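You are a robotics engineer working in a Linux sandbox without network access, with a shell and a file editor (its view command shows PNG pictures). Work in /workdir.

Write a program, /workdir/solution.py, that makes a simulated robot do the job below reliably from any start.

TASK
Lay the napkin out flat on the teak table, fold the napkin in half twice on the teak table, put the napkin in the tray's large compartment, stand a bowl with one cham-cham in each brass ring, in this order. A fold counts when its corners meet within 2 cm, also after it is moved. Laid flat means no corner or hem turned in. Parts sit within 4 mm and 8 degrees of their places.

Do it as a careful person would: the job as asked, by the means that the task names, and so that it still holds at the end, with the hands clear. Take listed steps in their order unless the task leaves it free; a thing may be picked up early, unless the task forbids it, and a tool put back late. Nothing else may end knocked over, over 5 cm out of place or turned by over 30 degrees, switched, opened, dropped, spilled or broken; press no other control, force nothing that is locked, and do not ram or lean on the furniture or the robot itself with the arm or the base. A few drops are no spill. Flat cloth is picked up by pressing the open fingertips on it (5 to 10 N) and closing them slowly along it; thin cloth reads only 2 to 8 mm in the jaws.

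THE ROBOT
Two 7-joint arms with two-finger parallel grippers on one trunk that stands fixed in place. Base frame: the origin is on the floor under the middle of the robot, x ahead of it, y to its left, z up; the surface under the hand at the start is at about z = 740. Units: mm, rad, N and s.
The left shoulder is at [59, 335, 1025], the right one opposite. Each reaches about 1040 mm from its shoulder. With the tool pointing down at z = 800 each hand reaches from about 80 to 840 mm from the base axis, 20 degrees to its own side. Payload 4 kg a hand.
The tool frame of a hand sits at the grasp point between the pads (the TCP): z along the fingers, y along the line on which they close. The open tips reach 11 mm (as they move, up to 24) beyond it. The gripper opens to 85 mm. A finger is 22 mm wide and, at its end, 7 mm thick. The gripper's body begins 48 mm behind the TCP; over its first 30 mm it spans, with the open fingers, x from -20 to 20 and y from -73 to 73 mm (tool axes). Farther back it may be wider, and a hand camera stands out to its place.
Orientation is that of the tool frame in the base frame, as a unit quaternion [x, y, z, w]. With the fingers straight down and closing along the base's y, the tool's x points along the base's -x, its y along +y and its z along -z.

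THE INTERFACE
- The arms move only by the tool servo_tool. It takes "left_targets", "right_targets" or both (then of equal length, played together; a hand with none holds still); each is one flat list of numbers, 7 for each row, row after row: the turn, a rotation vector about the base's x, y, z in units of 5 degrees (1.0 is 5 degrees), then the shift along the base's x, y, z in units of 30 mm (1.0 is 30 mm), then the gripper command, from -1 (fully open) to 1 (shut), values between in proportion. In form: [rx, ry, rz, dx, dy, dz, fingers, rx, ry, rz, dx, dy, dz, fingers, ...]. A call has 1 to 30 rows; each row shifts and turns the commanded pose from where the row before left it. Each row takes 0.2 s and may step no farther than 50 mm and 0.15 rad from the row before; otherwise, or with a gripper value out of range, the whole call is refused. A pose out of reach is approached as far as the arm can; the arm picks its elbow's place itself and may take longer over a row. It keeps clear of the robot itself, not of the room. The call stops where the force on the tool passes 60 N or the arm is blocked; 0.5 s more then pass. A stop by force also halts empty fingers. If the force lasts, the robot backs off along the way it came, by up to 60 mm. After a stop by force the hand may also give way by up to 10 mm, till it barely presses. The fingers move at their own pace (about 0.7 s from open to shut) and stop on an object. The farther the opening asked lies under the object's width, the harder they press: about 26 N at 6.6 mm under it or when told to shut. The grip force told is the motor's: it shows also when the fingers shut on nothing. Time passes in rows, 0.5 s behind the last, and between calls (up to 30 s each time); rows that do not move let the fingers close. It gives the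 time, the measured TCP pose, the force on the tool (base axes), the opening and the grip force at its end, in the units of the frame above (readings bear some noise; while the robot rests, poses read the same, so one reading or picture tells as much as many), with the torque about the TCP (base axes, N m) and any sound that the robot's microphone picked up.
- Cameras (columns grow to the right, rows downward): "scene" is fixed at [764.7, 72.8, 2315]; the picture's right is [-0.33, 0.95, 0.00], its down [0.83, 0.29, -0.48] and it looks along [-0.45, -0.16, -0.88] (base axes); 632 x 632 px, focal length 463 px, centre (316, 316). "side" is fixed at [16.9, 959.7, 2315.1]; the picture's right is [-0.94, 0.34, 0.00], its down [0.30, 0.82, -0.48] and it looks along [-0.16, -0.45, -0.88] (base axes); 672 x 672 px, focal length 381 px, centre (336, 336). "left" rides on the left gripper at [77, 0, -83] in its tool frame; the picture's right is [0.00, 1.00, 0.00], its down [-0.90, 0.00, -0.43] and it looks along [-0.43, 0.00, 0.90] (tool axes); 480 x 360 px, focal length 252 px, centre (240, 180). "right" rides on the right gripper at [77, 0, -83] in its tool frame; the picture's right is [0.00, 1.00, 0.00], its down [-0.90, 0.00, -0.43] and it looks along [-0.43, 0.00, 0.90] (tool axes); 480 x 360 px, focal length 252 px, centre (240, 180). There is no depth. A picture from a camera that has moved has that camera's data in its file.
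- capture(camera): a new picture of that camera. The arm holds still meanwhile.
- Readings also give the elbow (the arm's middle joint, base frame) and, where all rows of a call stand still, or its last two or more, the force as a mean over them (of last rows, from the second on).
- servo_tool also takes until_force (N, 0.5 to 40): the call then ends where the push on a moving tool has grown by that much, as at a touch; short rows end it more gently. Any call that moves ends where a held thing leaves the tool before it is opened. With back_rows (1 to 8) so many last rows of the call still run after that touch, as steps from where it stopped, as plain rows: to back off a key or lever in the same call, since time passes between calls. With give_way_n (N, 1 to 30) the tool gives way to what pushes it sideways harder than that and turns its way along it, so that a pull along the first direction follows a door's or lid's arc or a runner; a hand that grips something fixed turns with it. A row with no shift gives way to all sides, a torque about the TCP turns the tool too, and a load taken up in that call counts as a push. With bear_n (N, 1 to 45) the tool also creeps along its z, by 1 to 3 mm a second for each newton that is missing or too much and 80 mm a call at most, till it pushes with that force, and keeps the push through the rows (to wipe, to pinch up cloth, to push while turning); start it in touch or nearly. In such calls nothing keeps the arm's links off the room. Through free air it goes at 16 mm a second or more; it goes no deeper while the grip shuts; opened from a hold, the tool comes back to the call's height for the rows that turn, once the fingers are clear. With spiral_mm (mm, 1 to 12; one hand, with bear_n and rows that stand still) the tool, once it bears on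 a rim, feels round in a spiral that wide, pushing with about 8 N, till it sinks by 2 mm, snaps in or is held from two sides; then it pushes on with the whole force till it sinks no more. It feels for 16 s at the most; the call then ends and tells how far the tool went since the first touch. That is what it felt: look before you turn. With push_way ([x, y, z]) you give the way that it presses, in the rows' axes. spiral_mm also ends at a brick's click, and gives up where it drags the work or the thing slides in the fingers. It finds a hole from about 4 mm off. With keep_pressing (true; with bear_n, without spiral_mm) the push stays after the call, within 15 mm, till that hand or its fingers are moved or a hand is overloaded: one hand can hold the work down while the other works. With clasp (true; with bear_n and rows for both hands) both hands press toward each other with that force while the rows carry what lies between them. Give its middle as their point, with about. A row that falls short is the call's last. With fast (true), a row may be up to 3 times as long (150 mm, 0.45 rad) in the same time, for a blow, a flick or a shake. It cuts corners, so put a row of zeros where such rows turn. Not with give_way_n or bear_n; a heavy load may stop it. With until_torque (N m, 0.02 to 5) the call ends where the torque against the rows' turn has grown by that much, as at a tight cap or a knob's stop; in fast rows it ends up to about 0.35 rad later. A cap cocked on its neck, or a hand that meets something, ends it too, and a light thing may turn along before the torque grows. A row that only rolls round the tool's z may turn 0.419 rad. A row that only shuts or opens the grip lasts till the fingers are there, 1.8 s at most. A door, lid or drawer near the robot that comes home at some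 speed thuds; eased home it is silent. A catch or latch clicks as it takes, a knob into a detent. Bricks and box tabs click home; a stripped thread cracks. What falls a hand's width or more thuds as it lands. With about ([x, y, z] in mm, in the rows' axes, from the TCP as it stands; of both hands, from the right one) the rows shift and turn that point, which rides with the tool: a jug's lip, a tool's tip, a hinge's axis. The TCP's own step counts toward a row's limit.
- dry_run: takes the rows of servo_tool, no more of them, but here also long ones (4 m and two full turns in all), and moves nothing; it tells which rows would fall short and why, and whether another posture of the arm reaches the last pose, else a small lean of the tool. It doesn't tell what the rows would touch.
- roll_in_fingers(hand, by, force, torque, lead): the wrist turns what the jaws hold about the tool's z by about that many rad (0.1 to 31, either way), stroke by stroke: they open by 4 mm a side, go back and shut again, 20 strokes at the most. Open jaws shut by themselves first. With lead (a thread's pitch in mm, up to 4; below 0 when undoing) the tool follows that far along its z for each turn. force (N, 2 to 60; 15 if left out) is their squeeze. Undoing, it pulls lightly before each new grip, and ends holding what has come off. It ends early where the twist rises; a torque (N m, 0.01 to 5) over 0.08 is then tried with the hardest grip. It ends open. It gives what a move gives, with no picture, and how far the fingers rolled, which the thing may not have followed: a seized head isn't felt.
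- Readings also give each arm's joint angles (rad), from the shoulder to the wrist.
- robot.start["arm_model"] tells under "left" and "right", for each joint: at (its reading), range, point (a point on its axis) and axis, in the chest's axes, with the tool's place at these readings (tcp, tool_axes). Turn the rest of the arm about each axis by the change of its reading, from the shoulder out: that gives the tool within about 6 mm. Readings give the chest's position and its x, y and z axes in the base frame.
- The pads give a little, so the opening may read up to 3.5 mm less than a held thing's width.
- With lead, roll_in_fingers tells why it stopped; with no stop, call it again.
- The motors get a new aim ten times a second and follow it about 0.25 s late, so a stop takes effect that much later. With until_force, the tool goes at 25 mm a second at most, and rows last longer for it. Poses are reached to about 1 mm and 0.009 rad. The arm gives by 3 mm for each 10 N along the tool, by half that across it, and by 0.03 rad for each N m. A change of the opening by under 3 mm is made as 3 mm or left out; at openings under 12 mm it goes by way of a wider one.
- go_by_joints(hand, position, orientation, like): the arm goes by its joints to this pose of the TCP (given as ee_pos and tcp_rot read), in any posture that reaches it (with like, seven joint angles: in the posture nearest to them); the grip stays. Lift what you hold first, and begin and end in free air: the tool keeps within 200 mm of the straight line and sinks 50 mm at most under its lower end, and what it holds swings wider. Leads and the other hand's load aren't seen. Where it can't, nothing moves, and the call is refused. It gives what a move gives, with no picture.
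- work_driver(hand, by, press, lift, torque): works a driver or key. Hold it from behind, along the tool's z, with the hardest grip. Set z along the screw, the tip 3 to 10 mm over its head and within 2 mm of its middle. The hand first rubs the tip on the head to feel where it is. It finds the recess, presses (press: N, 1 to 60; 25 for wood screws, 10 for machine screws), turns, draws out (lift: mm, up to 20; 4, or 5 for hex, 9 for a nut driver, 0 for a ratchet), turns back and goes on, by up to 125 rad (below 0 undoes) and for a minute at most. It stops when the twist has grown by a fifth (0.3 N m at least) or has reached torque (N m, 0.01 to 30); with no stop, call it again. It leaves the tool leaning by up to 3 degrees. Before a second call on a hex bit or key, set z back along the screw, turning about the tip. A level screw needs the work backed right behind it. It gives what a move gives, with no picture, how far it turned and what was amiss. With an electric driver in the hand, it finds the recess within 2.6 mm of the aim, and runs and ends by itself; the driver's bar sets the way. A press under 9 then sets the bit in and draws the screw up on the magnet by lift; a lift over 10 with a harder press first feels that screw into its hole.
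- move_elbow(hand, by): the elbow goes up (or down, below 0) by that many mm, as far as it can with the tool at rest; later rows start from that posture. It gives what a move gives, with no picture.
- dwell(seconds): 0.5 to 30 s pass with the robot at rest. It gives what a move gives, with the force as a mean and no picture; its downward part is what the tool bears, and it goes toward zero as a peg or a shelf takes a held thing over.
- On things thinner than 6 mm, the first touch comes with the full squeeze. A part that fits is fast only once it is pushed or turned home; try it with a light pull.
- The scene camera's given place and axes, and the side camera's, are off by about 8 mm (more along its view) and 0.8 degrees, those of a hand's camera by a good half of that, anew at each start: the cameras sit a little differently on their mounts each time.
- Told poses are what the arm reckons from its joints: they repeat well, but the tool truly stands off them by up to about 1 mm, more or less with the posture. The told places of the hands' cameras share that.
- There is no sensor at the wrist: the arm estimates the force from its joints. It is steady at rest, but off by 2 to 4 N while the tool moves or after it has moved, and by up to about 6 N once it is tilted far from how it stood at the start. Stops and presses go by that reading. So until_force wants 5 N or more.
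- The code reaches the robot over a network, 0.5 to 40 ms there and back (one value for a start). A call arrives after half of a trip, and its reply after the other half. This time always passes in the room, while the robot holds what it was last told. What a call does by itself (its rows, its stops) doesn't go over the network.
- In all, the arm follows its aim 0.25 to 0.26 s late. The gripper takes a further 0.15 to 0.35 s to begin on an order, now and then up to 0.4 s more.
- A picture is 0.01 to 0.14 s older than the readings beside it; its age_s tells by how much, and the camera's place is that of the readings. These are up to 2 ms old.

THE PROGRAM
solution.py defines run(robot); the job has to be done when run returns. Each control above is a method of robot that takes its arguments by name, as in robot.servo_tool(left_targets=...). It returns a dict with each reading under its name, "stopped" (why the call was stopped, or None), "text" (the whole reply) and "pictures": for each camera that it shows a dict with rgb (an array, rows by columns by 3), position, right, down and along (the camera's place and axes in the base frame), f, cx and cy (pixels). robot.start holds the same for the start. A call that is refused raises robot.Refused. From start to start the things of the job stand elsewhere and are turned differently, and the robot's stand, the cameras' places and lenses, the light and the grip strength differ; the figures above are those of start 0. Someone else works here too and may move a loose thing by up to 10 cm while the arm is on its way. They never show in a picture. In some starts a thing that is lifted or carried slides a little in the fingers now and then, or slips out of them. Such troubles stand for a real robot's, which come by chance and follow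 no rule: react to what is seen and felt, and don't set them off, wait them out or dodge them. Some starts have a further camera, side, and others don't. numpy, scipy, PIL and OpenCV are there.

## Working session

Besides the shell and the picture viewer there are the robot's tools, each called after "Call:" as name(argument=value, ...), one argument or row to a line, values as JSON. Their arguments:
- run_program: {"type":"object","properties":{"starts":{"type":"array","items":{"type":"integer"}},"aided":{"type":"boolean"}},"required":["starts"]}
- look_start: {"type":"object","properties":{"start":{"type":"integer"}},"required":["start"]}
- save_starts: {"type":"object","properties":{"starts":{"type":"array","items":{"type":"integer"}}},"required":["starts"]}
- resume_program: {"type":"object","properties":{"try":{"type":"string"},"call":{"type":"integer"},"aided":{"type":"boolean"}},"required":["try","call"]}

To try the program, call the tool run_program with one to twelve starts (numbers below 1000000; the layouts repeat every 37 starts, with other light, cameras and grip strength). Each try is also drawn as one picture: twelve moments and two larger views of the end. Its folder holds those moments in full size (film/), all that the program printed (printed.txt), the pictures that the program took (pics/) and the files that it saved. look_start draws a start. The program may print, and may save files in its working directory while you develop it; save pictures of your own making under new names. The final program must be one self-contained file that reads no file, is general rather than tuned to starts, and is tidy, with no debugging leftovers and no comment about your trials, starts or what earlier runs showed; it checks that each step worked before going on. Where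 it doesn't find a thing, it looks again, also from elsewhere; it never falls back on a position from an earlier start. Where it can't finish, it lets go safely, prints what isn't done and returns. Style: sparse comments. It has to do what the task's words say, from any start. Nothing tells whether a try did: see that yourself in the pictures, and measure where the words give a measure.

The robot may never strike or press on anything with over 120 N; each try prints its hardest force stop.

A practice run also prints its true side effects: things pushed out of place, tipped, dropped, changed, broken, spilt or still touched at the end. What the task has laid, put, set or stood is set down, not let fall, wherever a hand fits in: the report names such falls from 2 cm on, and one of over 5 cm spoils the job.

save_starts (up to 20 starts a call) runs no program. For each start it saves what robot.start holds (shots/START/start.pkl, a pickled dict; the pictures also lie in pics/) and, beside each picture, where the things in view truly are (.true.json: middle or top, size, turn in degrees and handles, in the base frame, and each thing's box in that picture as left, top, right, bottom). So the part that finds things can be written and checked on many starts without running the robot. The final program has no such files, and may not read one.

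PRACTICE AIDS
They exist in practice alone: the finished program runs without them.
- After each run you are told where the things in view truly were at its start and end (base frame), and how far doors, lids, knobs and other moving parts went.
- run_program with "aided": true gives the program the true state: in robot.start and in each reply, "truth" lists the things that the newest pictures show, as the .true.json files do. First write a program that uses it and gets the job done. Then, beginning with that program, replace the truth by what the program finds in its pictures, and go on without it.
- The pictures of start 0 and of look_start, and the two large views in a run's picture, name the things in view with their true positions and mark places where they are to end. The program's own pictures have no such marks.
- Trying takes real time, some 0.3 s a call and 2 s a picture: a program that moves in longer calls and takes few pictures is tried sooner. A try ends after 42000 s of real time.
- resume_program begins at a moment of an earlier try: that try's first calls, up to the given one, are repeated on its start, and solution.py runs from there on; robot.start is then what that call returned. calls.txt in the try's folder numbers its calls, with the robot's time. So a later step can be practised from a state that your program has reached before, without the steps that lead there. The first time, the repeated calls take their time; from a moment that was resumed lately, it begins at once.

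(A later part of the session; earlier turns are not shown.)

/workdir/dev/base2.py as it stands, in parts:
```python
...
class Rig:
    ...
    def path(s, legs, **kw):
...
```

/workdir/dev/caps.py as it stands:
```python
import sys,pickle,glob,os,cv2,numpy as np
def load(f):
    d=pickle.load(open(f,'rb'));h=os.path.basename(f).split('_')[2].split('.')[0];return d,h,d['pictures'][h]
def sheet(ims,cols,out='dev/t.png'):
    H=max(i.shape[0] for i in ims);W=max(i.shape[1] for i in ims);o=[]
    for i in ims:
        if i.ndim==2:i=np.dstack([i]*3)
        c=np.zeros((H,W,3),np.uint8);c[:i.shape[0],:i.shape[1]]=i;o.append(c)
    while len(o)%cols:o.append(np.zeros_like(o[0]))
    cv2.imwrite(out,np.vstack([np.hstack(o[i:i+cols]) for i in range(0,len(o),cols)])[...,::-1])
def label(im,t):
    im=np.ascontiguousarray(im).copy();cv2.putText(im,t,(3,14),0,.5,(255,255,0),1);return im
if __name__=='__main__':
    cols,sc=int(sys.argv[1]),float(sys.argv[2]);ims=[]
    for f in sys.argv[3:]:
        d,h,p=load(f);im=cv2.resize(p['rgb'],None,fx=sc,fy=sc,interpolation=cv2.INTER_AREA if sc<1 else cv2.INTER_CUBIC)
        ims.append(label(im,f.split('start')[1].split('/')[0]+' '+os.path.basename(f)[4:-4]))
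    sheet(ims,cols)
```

View /workdir/dev/t.png

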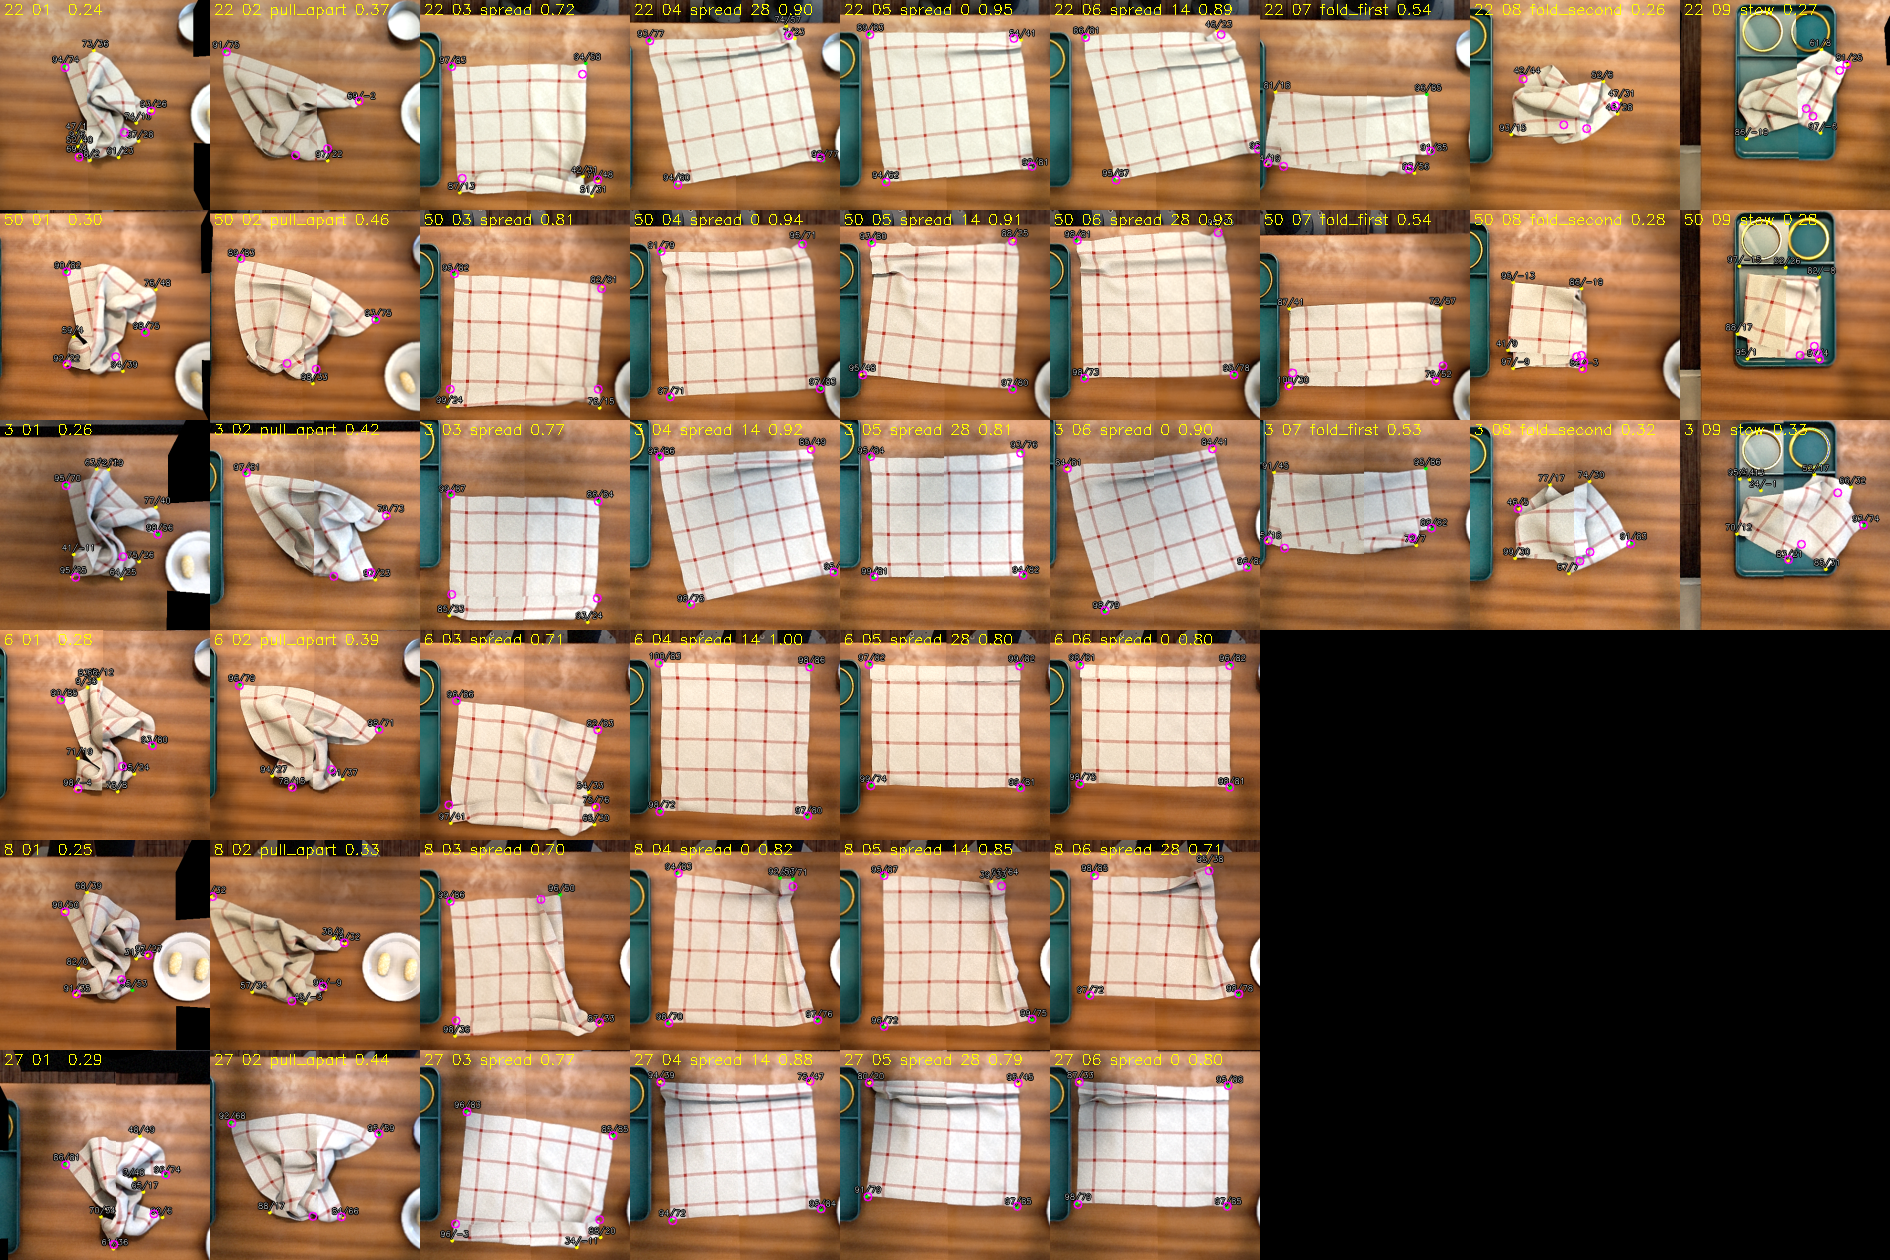

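```bash
cd /workdir; ls runs/020_start50 | head -40; grep -n "cap_\|> spread" runs/020_start50/log.txt | head -30; sed -n '/tips/,$p' runs/020_start6/log.txt | sed -n 18,75p | cut -c1-190
```

```text
calls.txt
cap_000_left_survey.pkl
cap_001_right_survey.pkl
cap_002_left_survey.pkl
cap_003_right_survey.pkl
cap_004_left_look_at_napkin.pkl
cap_005_right_look_at_napkin.pkl
cap_006_left_look_at_napkin.pkl
cap_007_right_look_at_napkin.pkl
cap_008_left_look_at_napkin.pkl
cap_009_right_look_at_napkin.pkl
cap_010_left_look_at_napkin.pkl
cap_011_right_look_at_napkin.pkl
cap_012_left_look_at_napkin.pkl
cap_013_right_look_at_napkin.pkl
cap_014_left_look_at_napkin.pkl
cap_015_right_look_at_napkin.pkl
cap_016_left_look_at_napkin.pkl
cap_017_right_look_at_napkin.pkl
cap_018_left_look_at_napkin.pkl
cap_019_right_look_at_napkin.pkl
cloth_01.pkl
cloth_02.pkl
cloth_03.pkl
cloth_04.pkl
cloth_05.pkl
cloth_06.pkl
cloth_07.pkl
cloth_08.pkl
cloth_09.pkl
film
film.png
log.txt
pics
printed.txt
solution.py
state_102_stow.pkl
state_15_spread.pkl
state_33_spread.pkl
state_49_spread.pkl
4: #3 cap_000_left_survey.pkl
5: #4 cap_001_right_survey.pkl
7: #6 cap_002_left_survey.pkl
8: #7 cap_003_right_survey.pkl
22: #14 cap_004_left_look_at_napkin.pkl
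23: #15 cap_005_right_look_at_napkin.pkl
27:> spread False
49: #32 cap_006_left_look_at_napkin.pkl
50: #33 cap_007_right_look_at_napkin.pkl
54:> spread True
74: #48 cap_008_left_look_at_napkin.pkl
75: #49 cap_009_right_look_at_napkin.pkl
79:> spread True
99: #64 cap_010_left_look_at_napkin.pkl
100: #65 cap_011_right_look_at_napkin.pkl
104:> spread True
123: #79 cap_012_left_look_at_napkin.pkl
124: #80 cap_013_right_look_at_napkin.pkl
139: #90 cap_014_left_look_at_napkin.pkl
140: #91 cap_015_right_look_at_napkin.pkl
155: #101 cap_016_left_look_at_napkin.pkl
156: #102 cap_017_right_look_at_napkin.pkl
171: #112 cap_018_left_look_at_napkin.pkl
172: #113 cap_019_right_look_at_napkin.pkl
  #26 servo 47.0 l [ 374.8  -25.2 1085.2] F[-1.1 -4.9 -1.1] w1.5/38.3 r [ 374.8 -307.  1085.2] F[ 0.2  5.5 -0.4] w1.9/39.0  
 #27 servo 52.7 l [683.9 -26.4 779.1] F[-0.7 -1.1 -1.2] w1.5/38.8 r [ 683.5 -305.6  779. ] F[-1.2  1.3  1.2] w1.9/38.1  
 #28 servo 54.8 l [703.2 -25.3 823.5] F[-0.3  0.2 -1.3] w42.2/0.0 r [ 704.3 -305.8  823.4] F[-0.8 -0.7  0.6] w42.5/0.0  
> look_at_napkin
 #29 servo 55.5 l [702.2 -24.1 859.6] F[ 0.7 -0.6 -2.6] w42.2/0.1 r [ 703.8 -306.3  861.5] F[-1.1 -1.  -1.4] w42.5/0.2  
 #30 servo 61.1 l [529.7  -9.3 984.6] F[-0.6  0.8 -0.5] w85.1/0.0 r [ 529.2 -322.8  985. ] F[0.2 0.  0.5] w85.1/0.0  
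 #31 cap_006_left_look_at_napkin.pkl
 #32 cap_007_right_look_at_napkin.pkl
= cloth [ 600.3 -173.2] area 0.742 True flat False quad [[451, -303], [709, -326], [736, -37], [504, -17]] [([457, -305], 0.96, 0.86), ([713, -322], 0.97, 0.41), ([715, -20], 0.65, 0.3), ([6
= TRUE [[457, -309, 741], [518, -13, 748], [680, -18, 741], [675, -325, 753]] 0.71 771.0 meet [302, 162, 307, 219, 367, 349]
tips [array([518. , -11.7]), array([ 457.1, -304.6])] 14
> spread True
 > corner_grips
 = ({'left': array([545.8, -35.6, 741.4, 255.2,   0. ,   0. ,  46. ]), 'right': array([ 491.3, -291.2,  741.4, -274.4,    0. ,    0. ,   46. ])}, {'left': 270, 'right': -270})
 > pinch {'left': array([545.8, -35.6, 741.4, 255.2,   0. ,   0. ,  46. ]), 'right': array([ 491.3, -291.2,  741.4, -274.4,    0. ,    0. ,   46. ])}
  #33 servo 67.3 l [545.9 -35.7 861.2] F[ 0.7  0.3 -1.2] w45.1/0.0 r [ 491.  -291.6  861.9] F[-0.8 -1.1  1.4] w47.4/0.0  
  #34 servo 68.6 l [546.3 -35.8 788.1] F[-0.9  0.3 -0.6] w45.1/0.0 r [ 490.5 -291.6  788.6] F[ 0.  -0.3  0.9] w47.4/0.1  
  #35 servo 70.6 l [546.7 -36.  762.8] F[-1.2 -0.1  2.9] w45.1/0.6 r [ 492.  -291.7  762.7] F[-0.5 -0.6  6.7] w45.5/0.7  
  #36 servo 81.6 l [546.6 -36.5 765.2] F[-0.1  0.5  5.9] w1.9/39.4 r [ 491.3 -291.8  765.1] F[0.1 0.1 8.5] w1.9/38.6  
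  #37 servo 82.7 l [546.1 -35.8 786.1] F[-0.5 -0.1 -0.8] w1.9/38.7 r [ 491.1 -292.   788.2] F[0.3 0.9 0.7] w1.9/39.0  
 #38 servo 86.0 l [ 752.9  -38.8 1081.5] F[-0.4  1.4 -0.5] w1.9/38.4 r [ 755.9 -287.9 1084.2] F[-0.3 -0.8  0.2] w1.9/39.0  
 > stretch [ 762.8 -165.5] 320.0
  #39 servo 86.9 l [ 752.8  -34.6 1080.6] F[-0.4  1.7 -1. ] w1.9/39.0 r [ 756.2 -292.3 1084.1] F[-1.2 -0.1 -0.3] w1.9/38.7  
  #40 servo 87.6 l [ 752.9  -30.2 1081.4] F[ 0.5  0.8 -1.4] w1.9/38.6 r [ 756.5 -296.1 1084.2] F[-1.4 -0.5 -0.2] w1.9/38.7  
  #41 servo 88.3 l [ 752.4  -26.7 1081.5] F[ 0.6  1.7 -1.2] w1.9/39.1 r [ 756.4 -300.4 1083.7] F[-1.3 -0.7 -0.8] w1.9/39.1  
  #42 servo 89.0 l [ 752.9  -22.3 1080.8] F[ 1.5  0.9 -1. ] w1.9/39.1 r [ 756.2 -303.7 1084.1] F[-0.9  0.2 -0.9] w1.9/39.0  
  #43 servo 89.7 l [ 752.6  -19.8 1081.2] F[-0.2 -0.4 -0.8] w1.9/39.0 r [ 756.6 -307.  1083.8] F[-0.6  1.4 -0.8] w1.9/38.4  
  #44 servo 90.5 l [ 752.6  -18.8 1080.8] F[-0.4 -4.8 -0.9] w1.9/38.6 r [ 755.9 -307.9 1083.5] F[-0.5  4.8 -1.2] w1.9/38.9  
 #45 servo 96.8 l [468.2 -25.9 765.6] F[ 0.  -1.8  1.1] w1.9/38.5 r [ 467.6 -307.2  765.7] F[-0.2  0.8  1.8] w1.9/38.8  
 #46 servo 100.5 l [412.  -23.5 822.2] F[-0.8 -0.1 -2. ] w42.2/0.0 r [ 411.1 -308.2  823.7] F[ 0.1 -0.6  0.2] w42.2/0.0  
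> look_at_napkin
 #47 servo 101.4 l [411.9 -24.2 861.3] F[-0.1 -1.1 -1.5] w42.2/0.0 r [ 411.6 -307.6  861.6] F[ 0.1 -0.1  0.8] w42.2/0.0  
 #48 servo 106.9 l [530.6  -8.9 983.3] F[ 0.1  0.  -0.4] w84.7/0.1 r [ 529.3 -322.7  984.4] F[-0.9 -1.1 -0.2] w83.2/0.1  
 #49 cap_008_left_look_at_napkin.pkl
 #50 cap_009_right_look_at_napkin.pkl
= cloth [ 536.4 -165.5] area 1.012 True flat True quad [[376, -320], [687, -321], [700, -15], [385, -8]] [([377, -322], 1.0, 0.83), ([687, -322], 0.98, 0.72), ([699, -14], 0.97, 0.8), ([385,
= TRUE [[378, -326, 741], [386, -9, 744], [698, -14, 741], [689, -324, 741]] 1.0 747.0 meet [317, 312, 310, 311, 447, 437]
tips [array([384.8,  -8.5]), array([ 376.8, -321.7])] 28
> spread True
 > corner_grips
 = ({'left': array([417.8, -24.5, 741.4, 270. ,   0. ,   0. ,  46. ]), 'right': array([ 409.6, -305.4,  741.4, -269.4,    0. ,    0. ,   46. ])}, {'left': 270, 'right': -270})
 > pinch {'left': array([417.8, -24.5, 741.4, 270. ,   0. ,   0. ,  46. ]), 'right': array([ 409.6, -305.4,  741.4, -269.4,    0. ,    0. ,   46. ])}
  #51 servo 113.0 l [419.9 -24.7 860.3] F[1.  0.6 0.1] w44.8/0.1 r [ 409.4 -306.7  861. ] F[ 0.2 -0.1  1. ] w46.2/0.0  
  #52 servo 114.3 l [419.4 -24.6 787.9] F[ 0.3  0.4 -0.9] w44.8/0.1 r [ 409.2 -306.5  788. ] F[-0.4 -0.4  1.1] w46.2/0.0  
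  #53 servo 115.8 l [420.2 -25.2 762.8] F[-2.1  0.2  5.1] w45.1/0.3 r [ 409.4 -306.5  762.7] F[-0.6 -0.1  7.1] w46.2/0.4  
  #54 servo 121.2 l [419.8 -25.5 765.1] F[-1.6  0.9  5.5] w1.9/39.0 r [ 408.9 -306.2  765.2] F[-0.3 -0.6  8.2] w1.9/38.8  
  #55 servo 122.3 l [419.4 -24.9 786.8] F[ 0.9  0.  -1.9] w1.9/38.9 r [ 408.8 -306.6  787.2] F[ 0.8 -0.8 -0.7] w1.9/38.9  
 #56 servo 125.8 l [ 760.1  -29.3 1080.4] F[ 0.7  1.4 -0.9] w1.9/38.9 r [ 762.  -298.7 1083. ] F[-1.1 -0.1 -0.4] w1.9/39.2  
 > stretch [ 768.8 -165.5] 320.0
  #57 servo 126.7 l [ 760.1  -24.9 1080. ] F[ 0.4  0.9 -1. ] w1.9/39.1 r [ 761.4 -301.4 1083.7] F[-0.6 -0.5 -0.6] w1.9/38.5  
  #58 servo 127.4 l [ 759.6  -20.8 1080.7] F[ 0.3  1.8 -0.6] w1.9/38.7 r [ 761.2 -305.9 1082.8] F[-0.2 -0.4 -1.3] w1.9/38.5  
  #59 servo 128.1 l [ 759.6  -17.6 1080. ] F[-0.1  0.3 -1.3] w1.9/39.1 r [ 761.8 -308.9 1083.5] F[-0.1  1.2 -0.2] w1.9/38.6  
  #60 servo 128.8 l [ 758.8  -16.6 1081.2] F[-0.3 -2.6 -0.3] w1.9/38.4 r [ 761.8 -310.5 1082.4] F[0.1 3.8 0. ] w1.9/39.0  
 #61 servo 135.3 l [488.8 -22.4 766.3] F[-1.3 -1.   4.1] w1.9/39.0 r [ 486.6 -310.5  766.1] F[-1.7  2.   4.8] w1.9/38.6  
 #62 servo 139.8 l [414.2 -20.8 822.2] F[-0.4  0.5 -0.9] w42.2/0.1 r [ 410.9 -311.2  822.7] F[-0.2 -0.7 -0.1] w42.2/0.1  
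> look_at_napkin
 #63 servo 140.5 l [413.5 -20.7 860.9] F[ 1.4 -0.1 -0.9] w42.2/0.0 r [ 410.1 -311.   860.9] F[-0.2 -0.5  0.6] w42.2/0.1  
 #64 servo 146.0 l [531.9  -9.  982.5] F[-0.7  0.4 -0.7] w84.0/0.0 r [ 528.4 -322.3  983. ] F[-0.8 -0.7  0.5] w83.2/0.0  
```

```bash
cd /workdir; python3 - <<'E'
import sys,glob
sys.path.insert(0,'dev')
from caps import *
ims=[]
for s,n in ((50,4),(50,5),(27,4),(6,5),(22,4),(3,4)):
    d=pickle.load(open(f'runs/020_start{s}/cloth_{n:02d}.pkl','rb'));im=d['rgb'].astype('f');im=(255*np.clip(im/np.percentile(im,99),0,1)**1.6).astype('u1')
    q=np.array(d['truth'][0]['own_corners'])[:,:2]-d['origin'];x0=int(q[:,0].min())-25
    ims.append(label(cv2.resize(im[max(x0,0):max(x0,0)+140,70:450],None,fx=2,fy=2,interpolation=cv2.INTER_CUBIC),f'{s} {n}'))
sheet(ims,2)
E
```

```text
(no output)
```

View /workdir/dev/t.png

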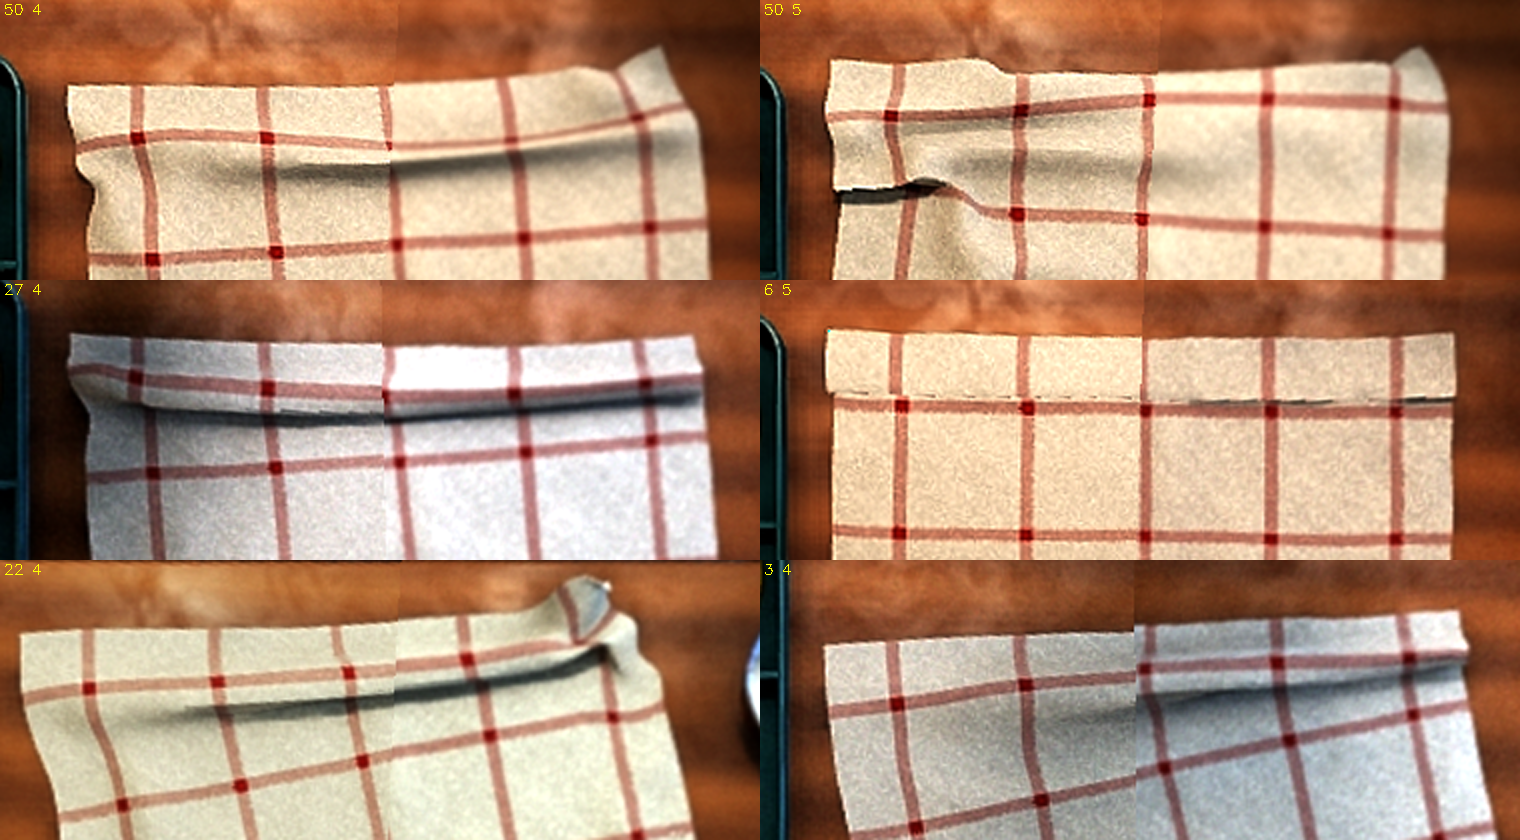

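```bash
cd /workdir; ls runs | tr '\n' ' '; echo; tail -75 runs/011_start148/solution.py; cat runs/011_start148/printed.txt | head -40 | cut -c1-200; python3 -c "import mujoco" ; nproc; free -g | head -2
```

```text
003_start0 004_start0 004_start37 006_start0 006_start111 006_start148 006_start185 006_start222 006_start259 006_start296 006_start333 006_start37 006_start370 006_start407 006_start74 007_start0 007_start111 007_start185 007_start37 008_start0 009_start0 009_start111 009_start148 009_start185 009_start37 009_start74 010_start148 011_start148 012_start148 013_start148 014_start148 015_start148 016_start1 016_start11 016_start13 016_start2 016_start21 016_start22 016_start23 016_start25 016_start3 016_start33 016_start7 016_start9 017_start23 017_start37 018_start0 018_start11 018_start12 018_start13 018_start22 018_start7 019_start13 019_start2 019_start21 019_start25 019_start3 019_start39 019_start40 019_start44 019_start46 019_start58 019_start62 019_start7 020_start22 020_start27 020_start3 020_start50 020_start6 020_start8 
            s.p[h], s.R[h], s.w[h] = cur[h]
            if not rep['stopped'] and np.linalg.norm(s.p[h] - s.pos(h)) > 12: raise RuntimeError('short')
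            if rep['stopped'] or 'bear_n' in kw: s.p[h], s.R[h] = s.pos(h), s.rot(h)
        return rep
    def go(s, kw={}, **leg): return s.path([leg], **kw)
    def look(s, cam, tag=''):
        rep = s.r.capture(camera=cam); s.last.update(rep); p = rep['pictures'][cam]
        pickle.dump(rep, open(f'cap_{s.n:03d}_{cam}{tag}.pkl', 'wb')); s.n += 1
        log('look', cam, [(np.array(t['own_corners']).astype(int).tolist(), t['lies_open']) for t in rep.get('truth', []) if t['name'] == 'napkin'])
        return p
    def truth(s, name): return [t for t in s.last['truth'] if t['name'] == name]
    def corners(s): return np.array(s.truth('napkin')[0]['own_corners'])
    def pinch(s, spots, W=46., press=2., z0=741.4, hover=25):
        """spots: hand -> (xy, rot)"""
        at = lambda w, dz: {h: (np.array([*p[:2], z0 + dz]) - tipoff(w) * R.apply([0, 0, 1]), R, w) for h, (p, R) in spots.items()}
        legs = [at(W, hover), dict(at(W, 3), step=15), at(W, -press), dict(n=1)]
        legs += [at(w, -press) for w in np.linspace(W, 0, int(W // 6.5) + 1)[1:]] + [dict(n=2)]
        return s.path(legs)
SH = {'left': np.array([59., 335, 1025]), 'right': np.array([59., -335, 1025])}
def easy(h, tip, yaw, w=0., least=0):
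    tip = np.array(tip, float); az = ang(tip - SH[h])
    for lean in range(least, 62, 2):
        R = tool(yaw, lean, az); z = R.apply([0, 0, 1])
        v = tip - (309.5 + tipoff(w)) * z - SH[h]; d = np.linalg.norm(v)
        if d < 712:
            fore = np.degrees(np.arcsin(v[2] / d) - np.arccos(np.clip((d * d + 314.4 ** 2 - 420.8 ** 2) / (2 * d * 314.4), -1, 1)))
            if 90 - lean + fore < 105: break
    return tip - tipoff(w) * z, R
def run(robot):
    try: main(robot)
    except Exception:
        import traceback; log(traceback.format_exc()); print('EXC')
def over(g, x=520, y=-60):
    g.path([dict(left=([450, 300, 1000], tool(90), 85), right=([x, y - 25, 1000], tool(-90, -25), 85))])
    g.look('right')
def frame(g):
    c = g.corners()[:, :2]
    o = np.argsort(c[:, 0]); near, far = c[o[:2]], c[o[2:]]
    near = near[np.argsort(near[:, 1])]; far = far[np.argsort(far[:, 1])]
    b = unit(near[1] - near[0]); a = np.array([b[1], -b[0]])
    return near, far, a, b
def both(g): g.look('left'); g.look('right')
def stretch(g, two, hw):
    for k in range(8):
        rep = g.go(**two(hw))
        if rep['right_ft_force'][1] - rep['left_ft_force'][1] > 4: break
        hw += 3
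    return hw - 1
def relay(g, W=46):
    near, far, a, b = frame(g)
    S = {'right': (near[0] + (W / 2 + 10) * a + 17 * b, tool(ang(a) - 90)), 'left': (near[1] + (W / 2 + 10) * a - 17 * b, tool(ang(a) + 90))}
    g.path([{h: ([*p, 830], R, W) for h, (p, R) in S.items()}])
    g.pinch(S, W, 3); both(g)
    hw = np.linalg.norm(S['left'][0] - S['right'][0]) / 2
    def two(x, z, w=0, **k): return dict(left=(*easy('left', [x, -65 + hw, 741.4 + z], 90, w), w), right=(*easy('right', [x, -65 - hw, 741.4 + z], -90, w), w), **k)
    g.path([two(470, 100, step=35), two(640, 290, step=40), two(700, 285, step=30), dict(n=2)]); both(g)
    g.path([two(690, 255, n=2), two(590, 170, step=30), two(470, 55, step=30), two(425, 14, step=25), two(420, 0, step=8)]); both(g)
    g.path([two(420 - w / 2, -1, w) for w in (7, 14, 21, 28, 35, 42)] + [dict(n=2), two(399, 90, 42, step=30)]); both(g)
def fold1(g, W=46):
    near, far, a, b = frame(g)
    m = (near + far) / 2
    S = {'right': (m[0] + 17 * b, tool(ang(a) - 90)), 'left': (m[1] - 17 * b, tool(ang(a) + 90))}
    g.path([{h: ([*p, 830], R, W) for h, (p, R) in S.items()}])
    g.pinch(S, W, 3); both(g)
    hw = np.linalg.norm(S['left'][0] - S['right'][0]) / 2; x = m[:, 0].mean()
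    def two(x, z, w=0, lean=0, **k):
        return dict({h: (np.array([x, -65 + s * hw, 741.4 + z]) - tipoff(w) * tool(90 * s, lean, 0).apply([0, 0, 1]), tool(90 * s, lean, 0), w) for h, s in zip(H, (1, -1))}, **k)
    g.path([two(x, 150, step=25), dict(n=2)]); both(g)
    g.path([two(x - 5, 125, n=2), two(x - 60, 75, 0, 15, step=25), two(x - 120, 25, 0, 35, step=25), two(x - 145, 12, 0, 45, step=15)]); both(g)
    g.path([two(x - 145, 14, 16, 45, n=2), dict(n=2), two(x - 185, 50, 16, 45, step=20), two(x - 185, 120, 16, 20, step=30)]); both(g)
def main(robot):
    g = Rig(robot)
    relay(g); over(g)
    if g.truth('napkin')[0]['lies_open'] > .9:
        fold1(g); over(g, 470)
EXC
2
               total        used        free      shared  buff/cache   available
Mem:               3           0           3           0           0           3
```

```bash
cd /workdir; python3 -c "import mujoco; print(mujoco.__version__)" 2>&1 | tail -1; which gcc g++ cc clang; python3 -c "import numba" 2>&1 | tail -1; python3 dev/cl.py 6 250 runs/019_start{13,2,21,25,3,39}
```

```text
3.10.0
ModuleNotFoundError: No module named 'numba'which: no gcc in (/usr/local/sbin:/usr/local/bin:/usr/sbin:/usr/bin:/sbin:/bin)
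which: no g++ in (/usr/local/sbin:/usr/local/bin:/usr/sbin:/usr/bin:/sbin:/bin)
which: no cc in (/usr/local/sbin:/usr/local/bin:/usr/sbin:/usr/bin:/sbin:/bin)
which: no clang in (/usr/local/sbin:/usr/local/bin:/usr/sbin:/usr/bin:/sbin:/bin)
```

View /workdir/dev/t.png

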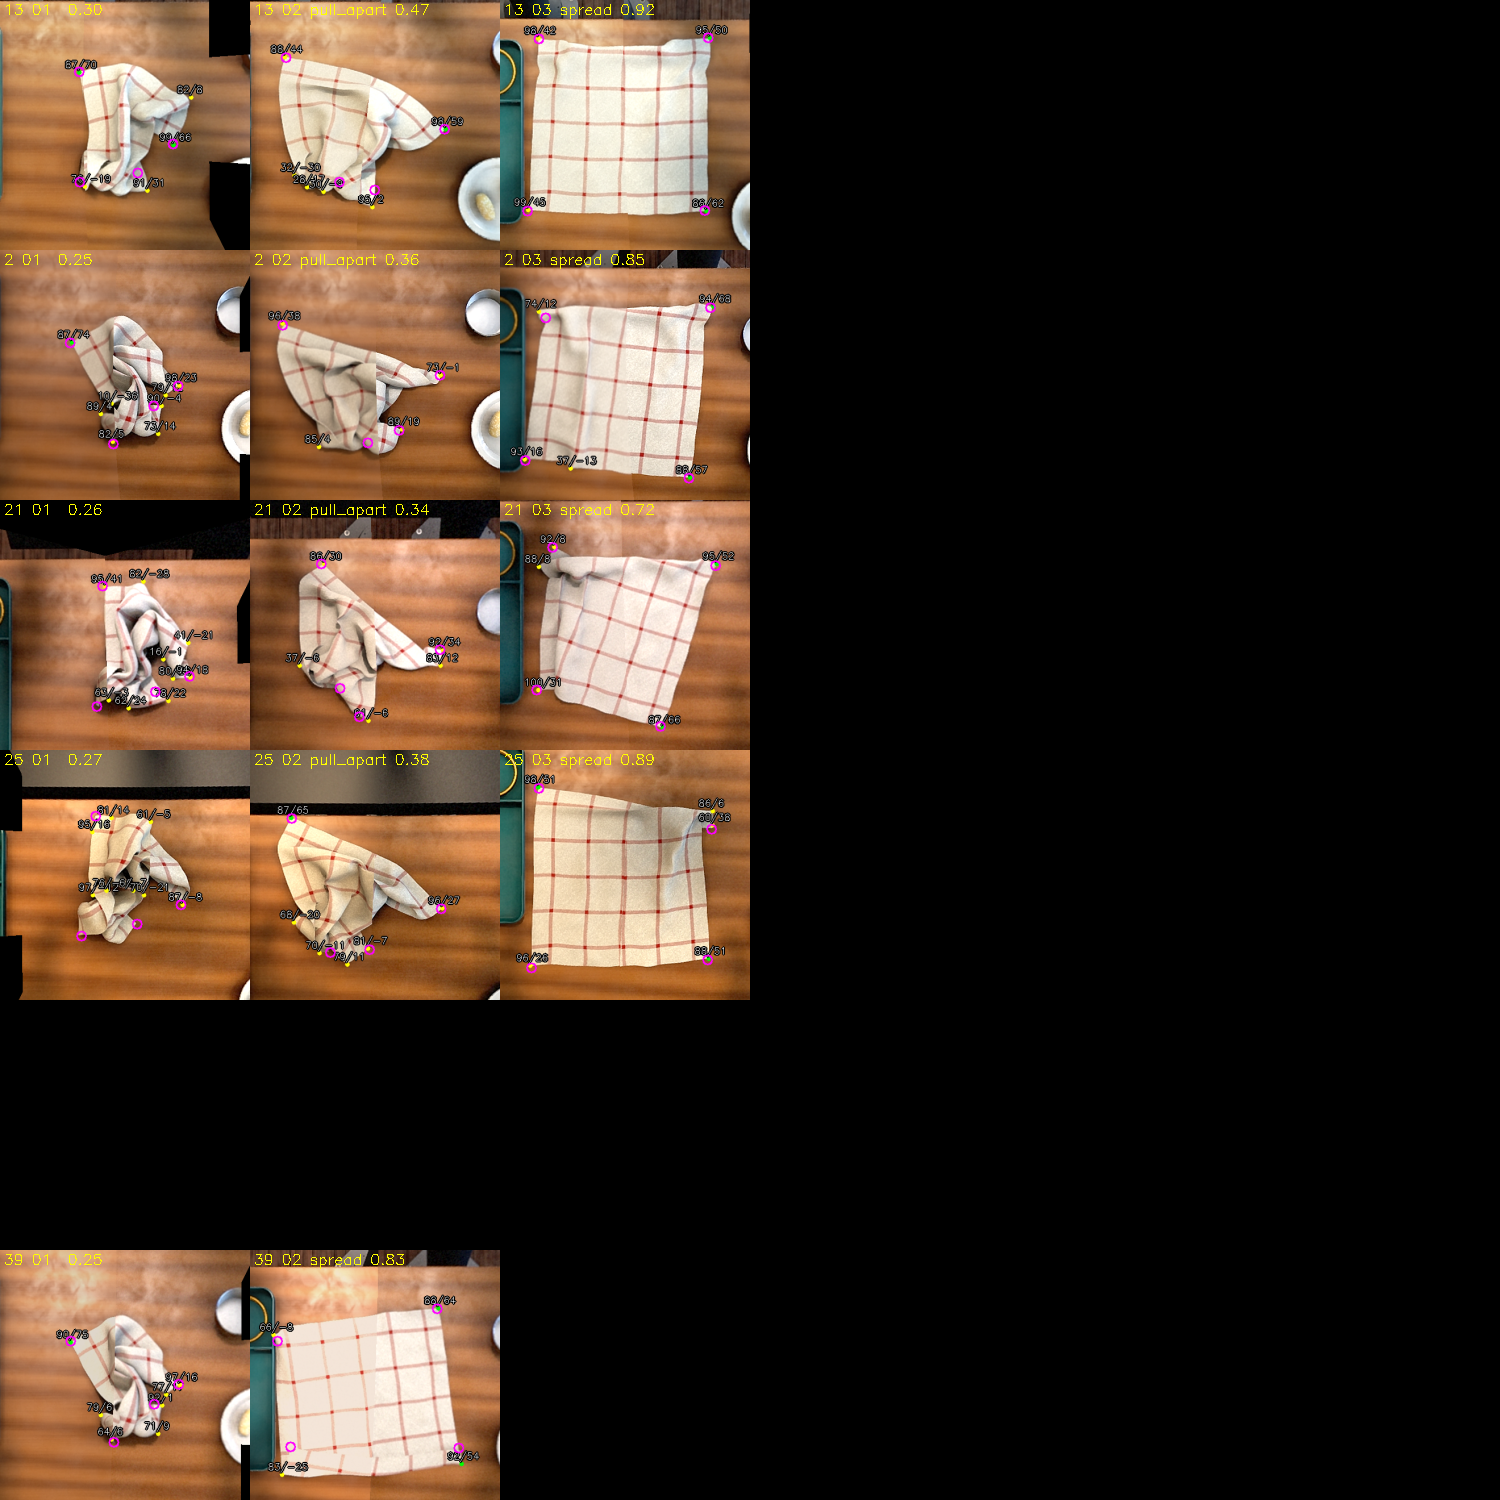

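```bash
cd /workdir; for s in 22 50 3; do echo == $s; sed -n '/> fold_first/,$p' runs/020_start$s/log.txt | grep -v "cap_\|= cloth" | cut -c1-175 | grep "^ *> pinch\|w[0-9]\.\|> fold\|> stow" ; done; python3 dev/cl.py 3 440 runs/020_start{50,22}/cloth_0{7,8,9}.pkl
```

```text
== 22
> fold_first
 > pinch {'left': array([598.4,   7.1, 741.4, 103.5,   0. ,   0. ,  46. ]), 'right': array([ 626.1, -278.4,  741.4,  -76.5,    0. ,    0. ,   46. ])}
  #85 servo 191.9 l [602.1   5.7 766.3] F[-1.4  1.9  6.1] w2.0/30.7 r [ 628.5 -277.4  765.3] F[0.9 0.5 7.5] w2.0/30.9  
  #86 servo 193.2 l [600.7   6.8 786.5] F[-0.8  0.4  0. ] w2.0/30.6 r [ 625.9 -278.1  785.3] F[ 1.5  1.5 -0.3] w2.0/30.4  
 #87 servo 199.7 l [614.9 -29.3 778. ] F[2.1 1.4 0.1] w2.0/30.7 r [ 611.7 -315.9  777.7] F[ 1.4  0.7 -0.2] w2.0/30.7  
> fold_second
 > pinch {'right': array([ 672.6, -173.4,  742.4, -182. ,    0. ,    0. ,   55. ])}
  #96 servo 215.7 r [ 673.1 -173.1  766.1] F[1.2 0.8 3.7] w2.0/30.8  
  #97 servo 216.8 r [ 672.6 -172.8  786.8] F[ 0.8  1.4 -0.6] w2.0/30.8  
 #98 servo 222.9 r [ 683.  -279.   777.5] F[ 0.6  1.3 -1.5] w2.0/30.7  
> stow
 > pinch {'right': array([ 666.3, -278.9,  742.4, -188.8,    0. ,    0. ,   46. ])}
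  #107 servo 241.9 r [ 666.8 -277.9  767.2] F[-0.4  1.1  3. ] w4.4/7.0  
  #108 servo 243.6 r [ 666.4 -278.   786.9] F[ 1.3  0.1 -2.4] w2.4/30.9  
 #109 servo 248.3 r [ 682.3 -518.5  776.5] F[ 0.8  0.2 -0.5] w2.4/30.7  
== 50
> fold_first
 > pinch {'left': array([547.6, 422.3, 741.4,  92.9,   0. ,   0. ,  46. ]), 'right': array([559.8, 141.8, 741.4, -87.1,   0. ,   0. ,  46. ])}
  #84 servo 210.5 l [551.8 424.  765.1] F[0.2 1.9 7.8] w2.1/39.6 r [562.6 140.8 765.3] F[ 1.2 -0.6  3.2] w2.1/40.4  
  #85 servo 211.8 l [550.8 423.5 786.1] F[ 1.8 -0.5  1.1] w2.1/39.5 r [562.4 139.6 787.1] F[ 0.9  0.  -0.6] w1.8/40.7  
 #86 servo 218.3 l [569.5 422.  777.6] F[ 1.2 -1.7 -0.9] w2.1/39.4 r [567.2 138.1 779. ] F[ 1.7 -1.1  0.2] w1.8/40.7  
> fold_second
 > pinch {'left': array([615.8, 284. , 742.4, 181.9,   0. ,   0. ,  55. ])}
  #95 servo 235.4 l [621.3 284.  768.9] F[ 2.5 -1.   4.9] w4.9/25.7  
  #96 servo 237.0 l [619.2 285.2 786. ] F[ 2.8  0.8 -0.3] w2.8/40.9  
 #97 servo 242.3 l [639.1 173.7 777.2] F[ 1.8 -0.2  0.6] w2.8/40.8  
> stow
 > pinch {'left': array([636.3, 163.4, 742.4, 177.1,   0. ,   0. ,  46. ])}
  #106 servo 262.9 l [641.  163.9 766.5] F[ 0.1 -0.2  3. ] w2.4/38.1  
  #107 servo 264.0 l [640.8 164.8 786.2] F[ 1.7  0.1 -1.5] w2.4/37.7  
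 #108 servo 268.5 l [639.8 -65.7 777.1] F[1.  0.5 1. ] w2.4/38.2  
== 3
> fold_first
 > pinch {'left': array([427.9, 153.5, 741.4, 106.5,   0. ,   0. ,  46. ]), 'right': array([ 483.9, -126.9,  741.4,  -73.5,    0. ,    0. ,   46. ])}
  #88 servo 198.2 l [428.6 153.4 765.2] F[ 0.9 -0.6  8.8] w2.0/17.7 r [ 487.1 -126.1  765.3] F[-1.9 -0.8  7. ] w2.0/20.0  
  #89 servo 199.2 l [426.7 153.9 786. ] F[ 0.6 -0.8 -0.2] w2.0/17.0 r [ 486.3 -126.   786.8] F[ 0.2  0.2 -1.6] w2.0/19.5  
 #90 servo 204.8 l [365.1 122.4 777.1] F[0.8 0.3 2. ] w2.0/17.1 r [ 368.5 -163.8  778.3] F[0.7 1.2 1.4] w2.0/19.9  
> fold_second
 > pinch {'right': array([ 428.3,  -23.2,  742.4, -178.5,    0. ,    0. ,   55. ])}
> stow
 > pinch {'right': array([ 467.5, -119.4,  742.4, -160. ,    0. ,    0. ,   46. ])}
  #110 servo 242.3 r [ 470.2 -119.   766.8] F[0.7 2.4 2. ] w2.5/20.5  
  #111 servo 243.4 r [ 470.4 -119.4  787.7] F[-0.8  0.7 -0.4] w2.5/21.3  
 #112 servo 248.3 r [ 438.4 -367.7  778.1] F[1.5 1.3 0.1] w2.5/21.5  
```

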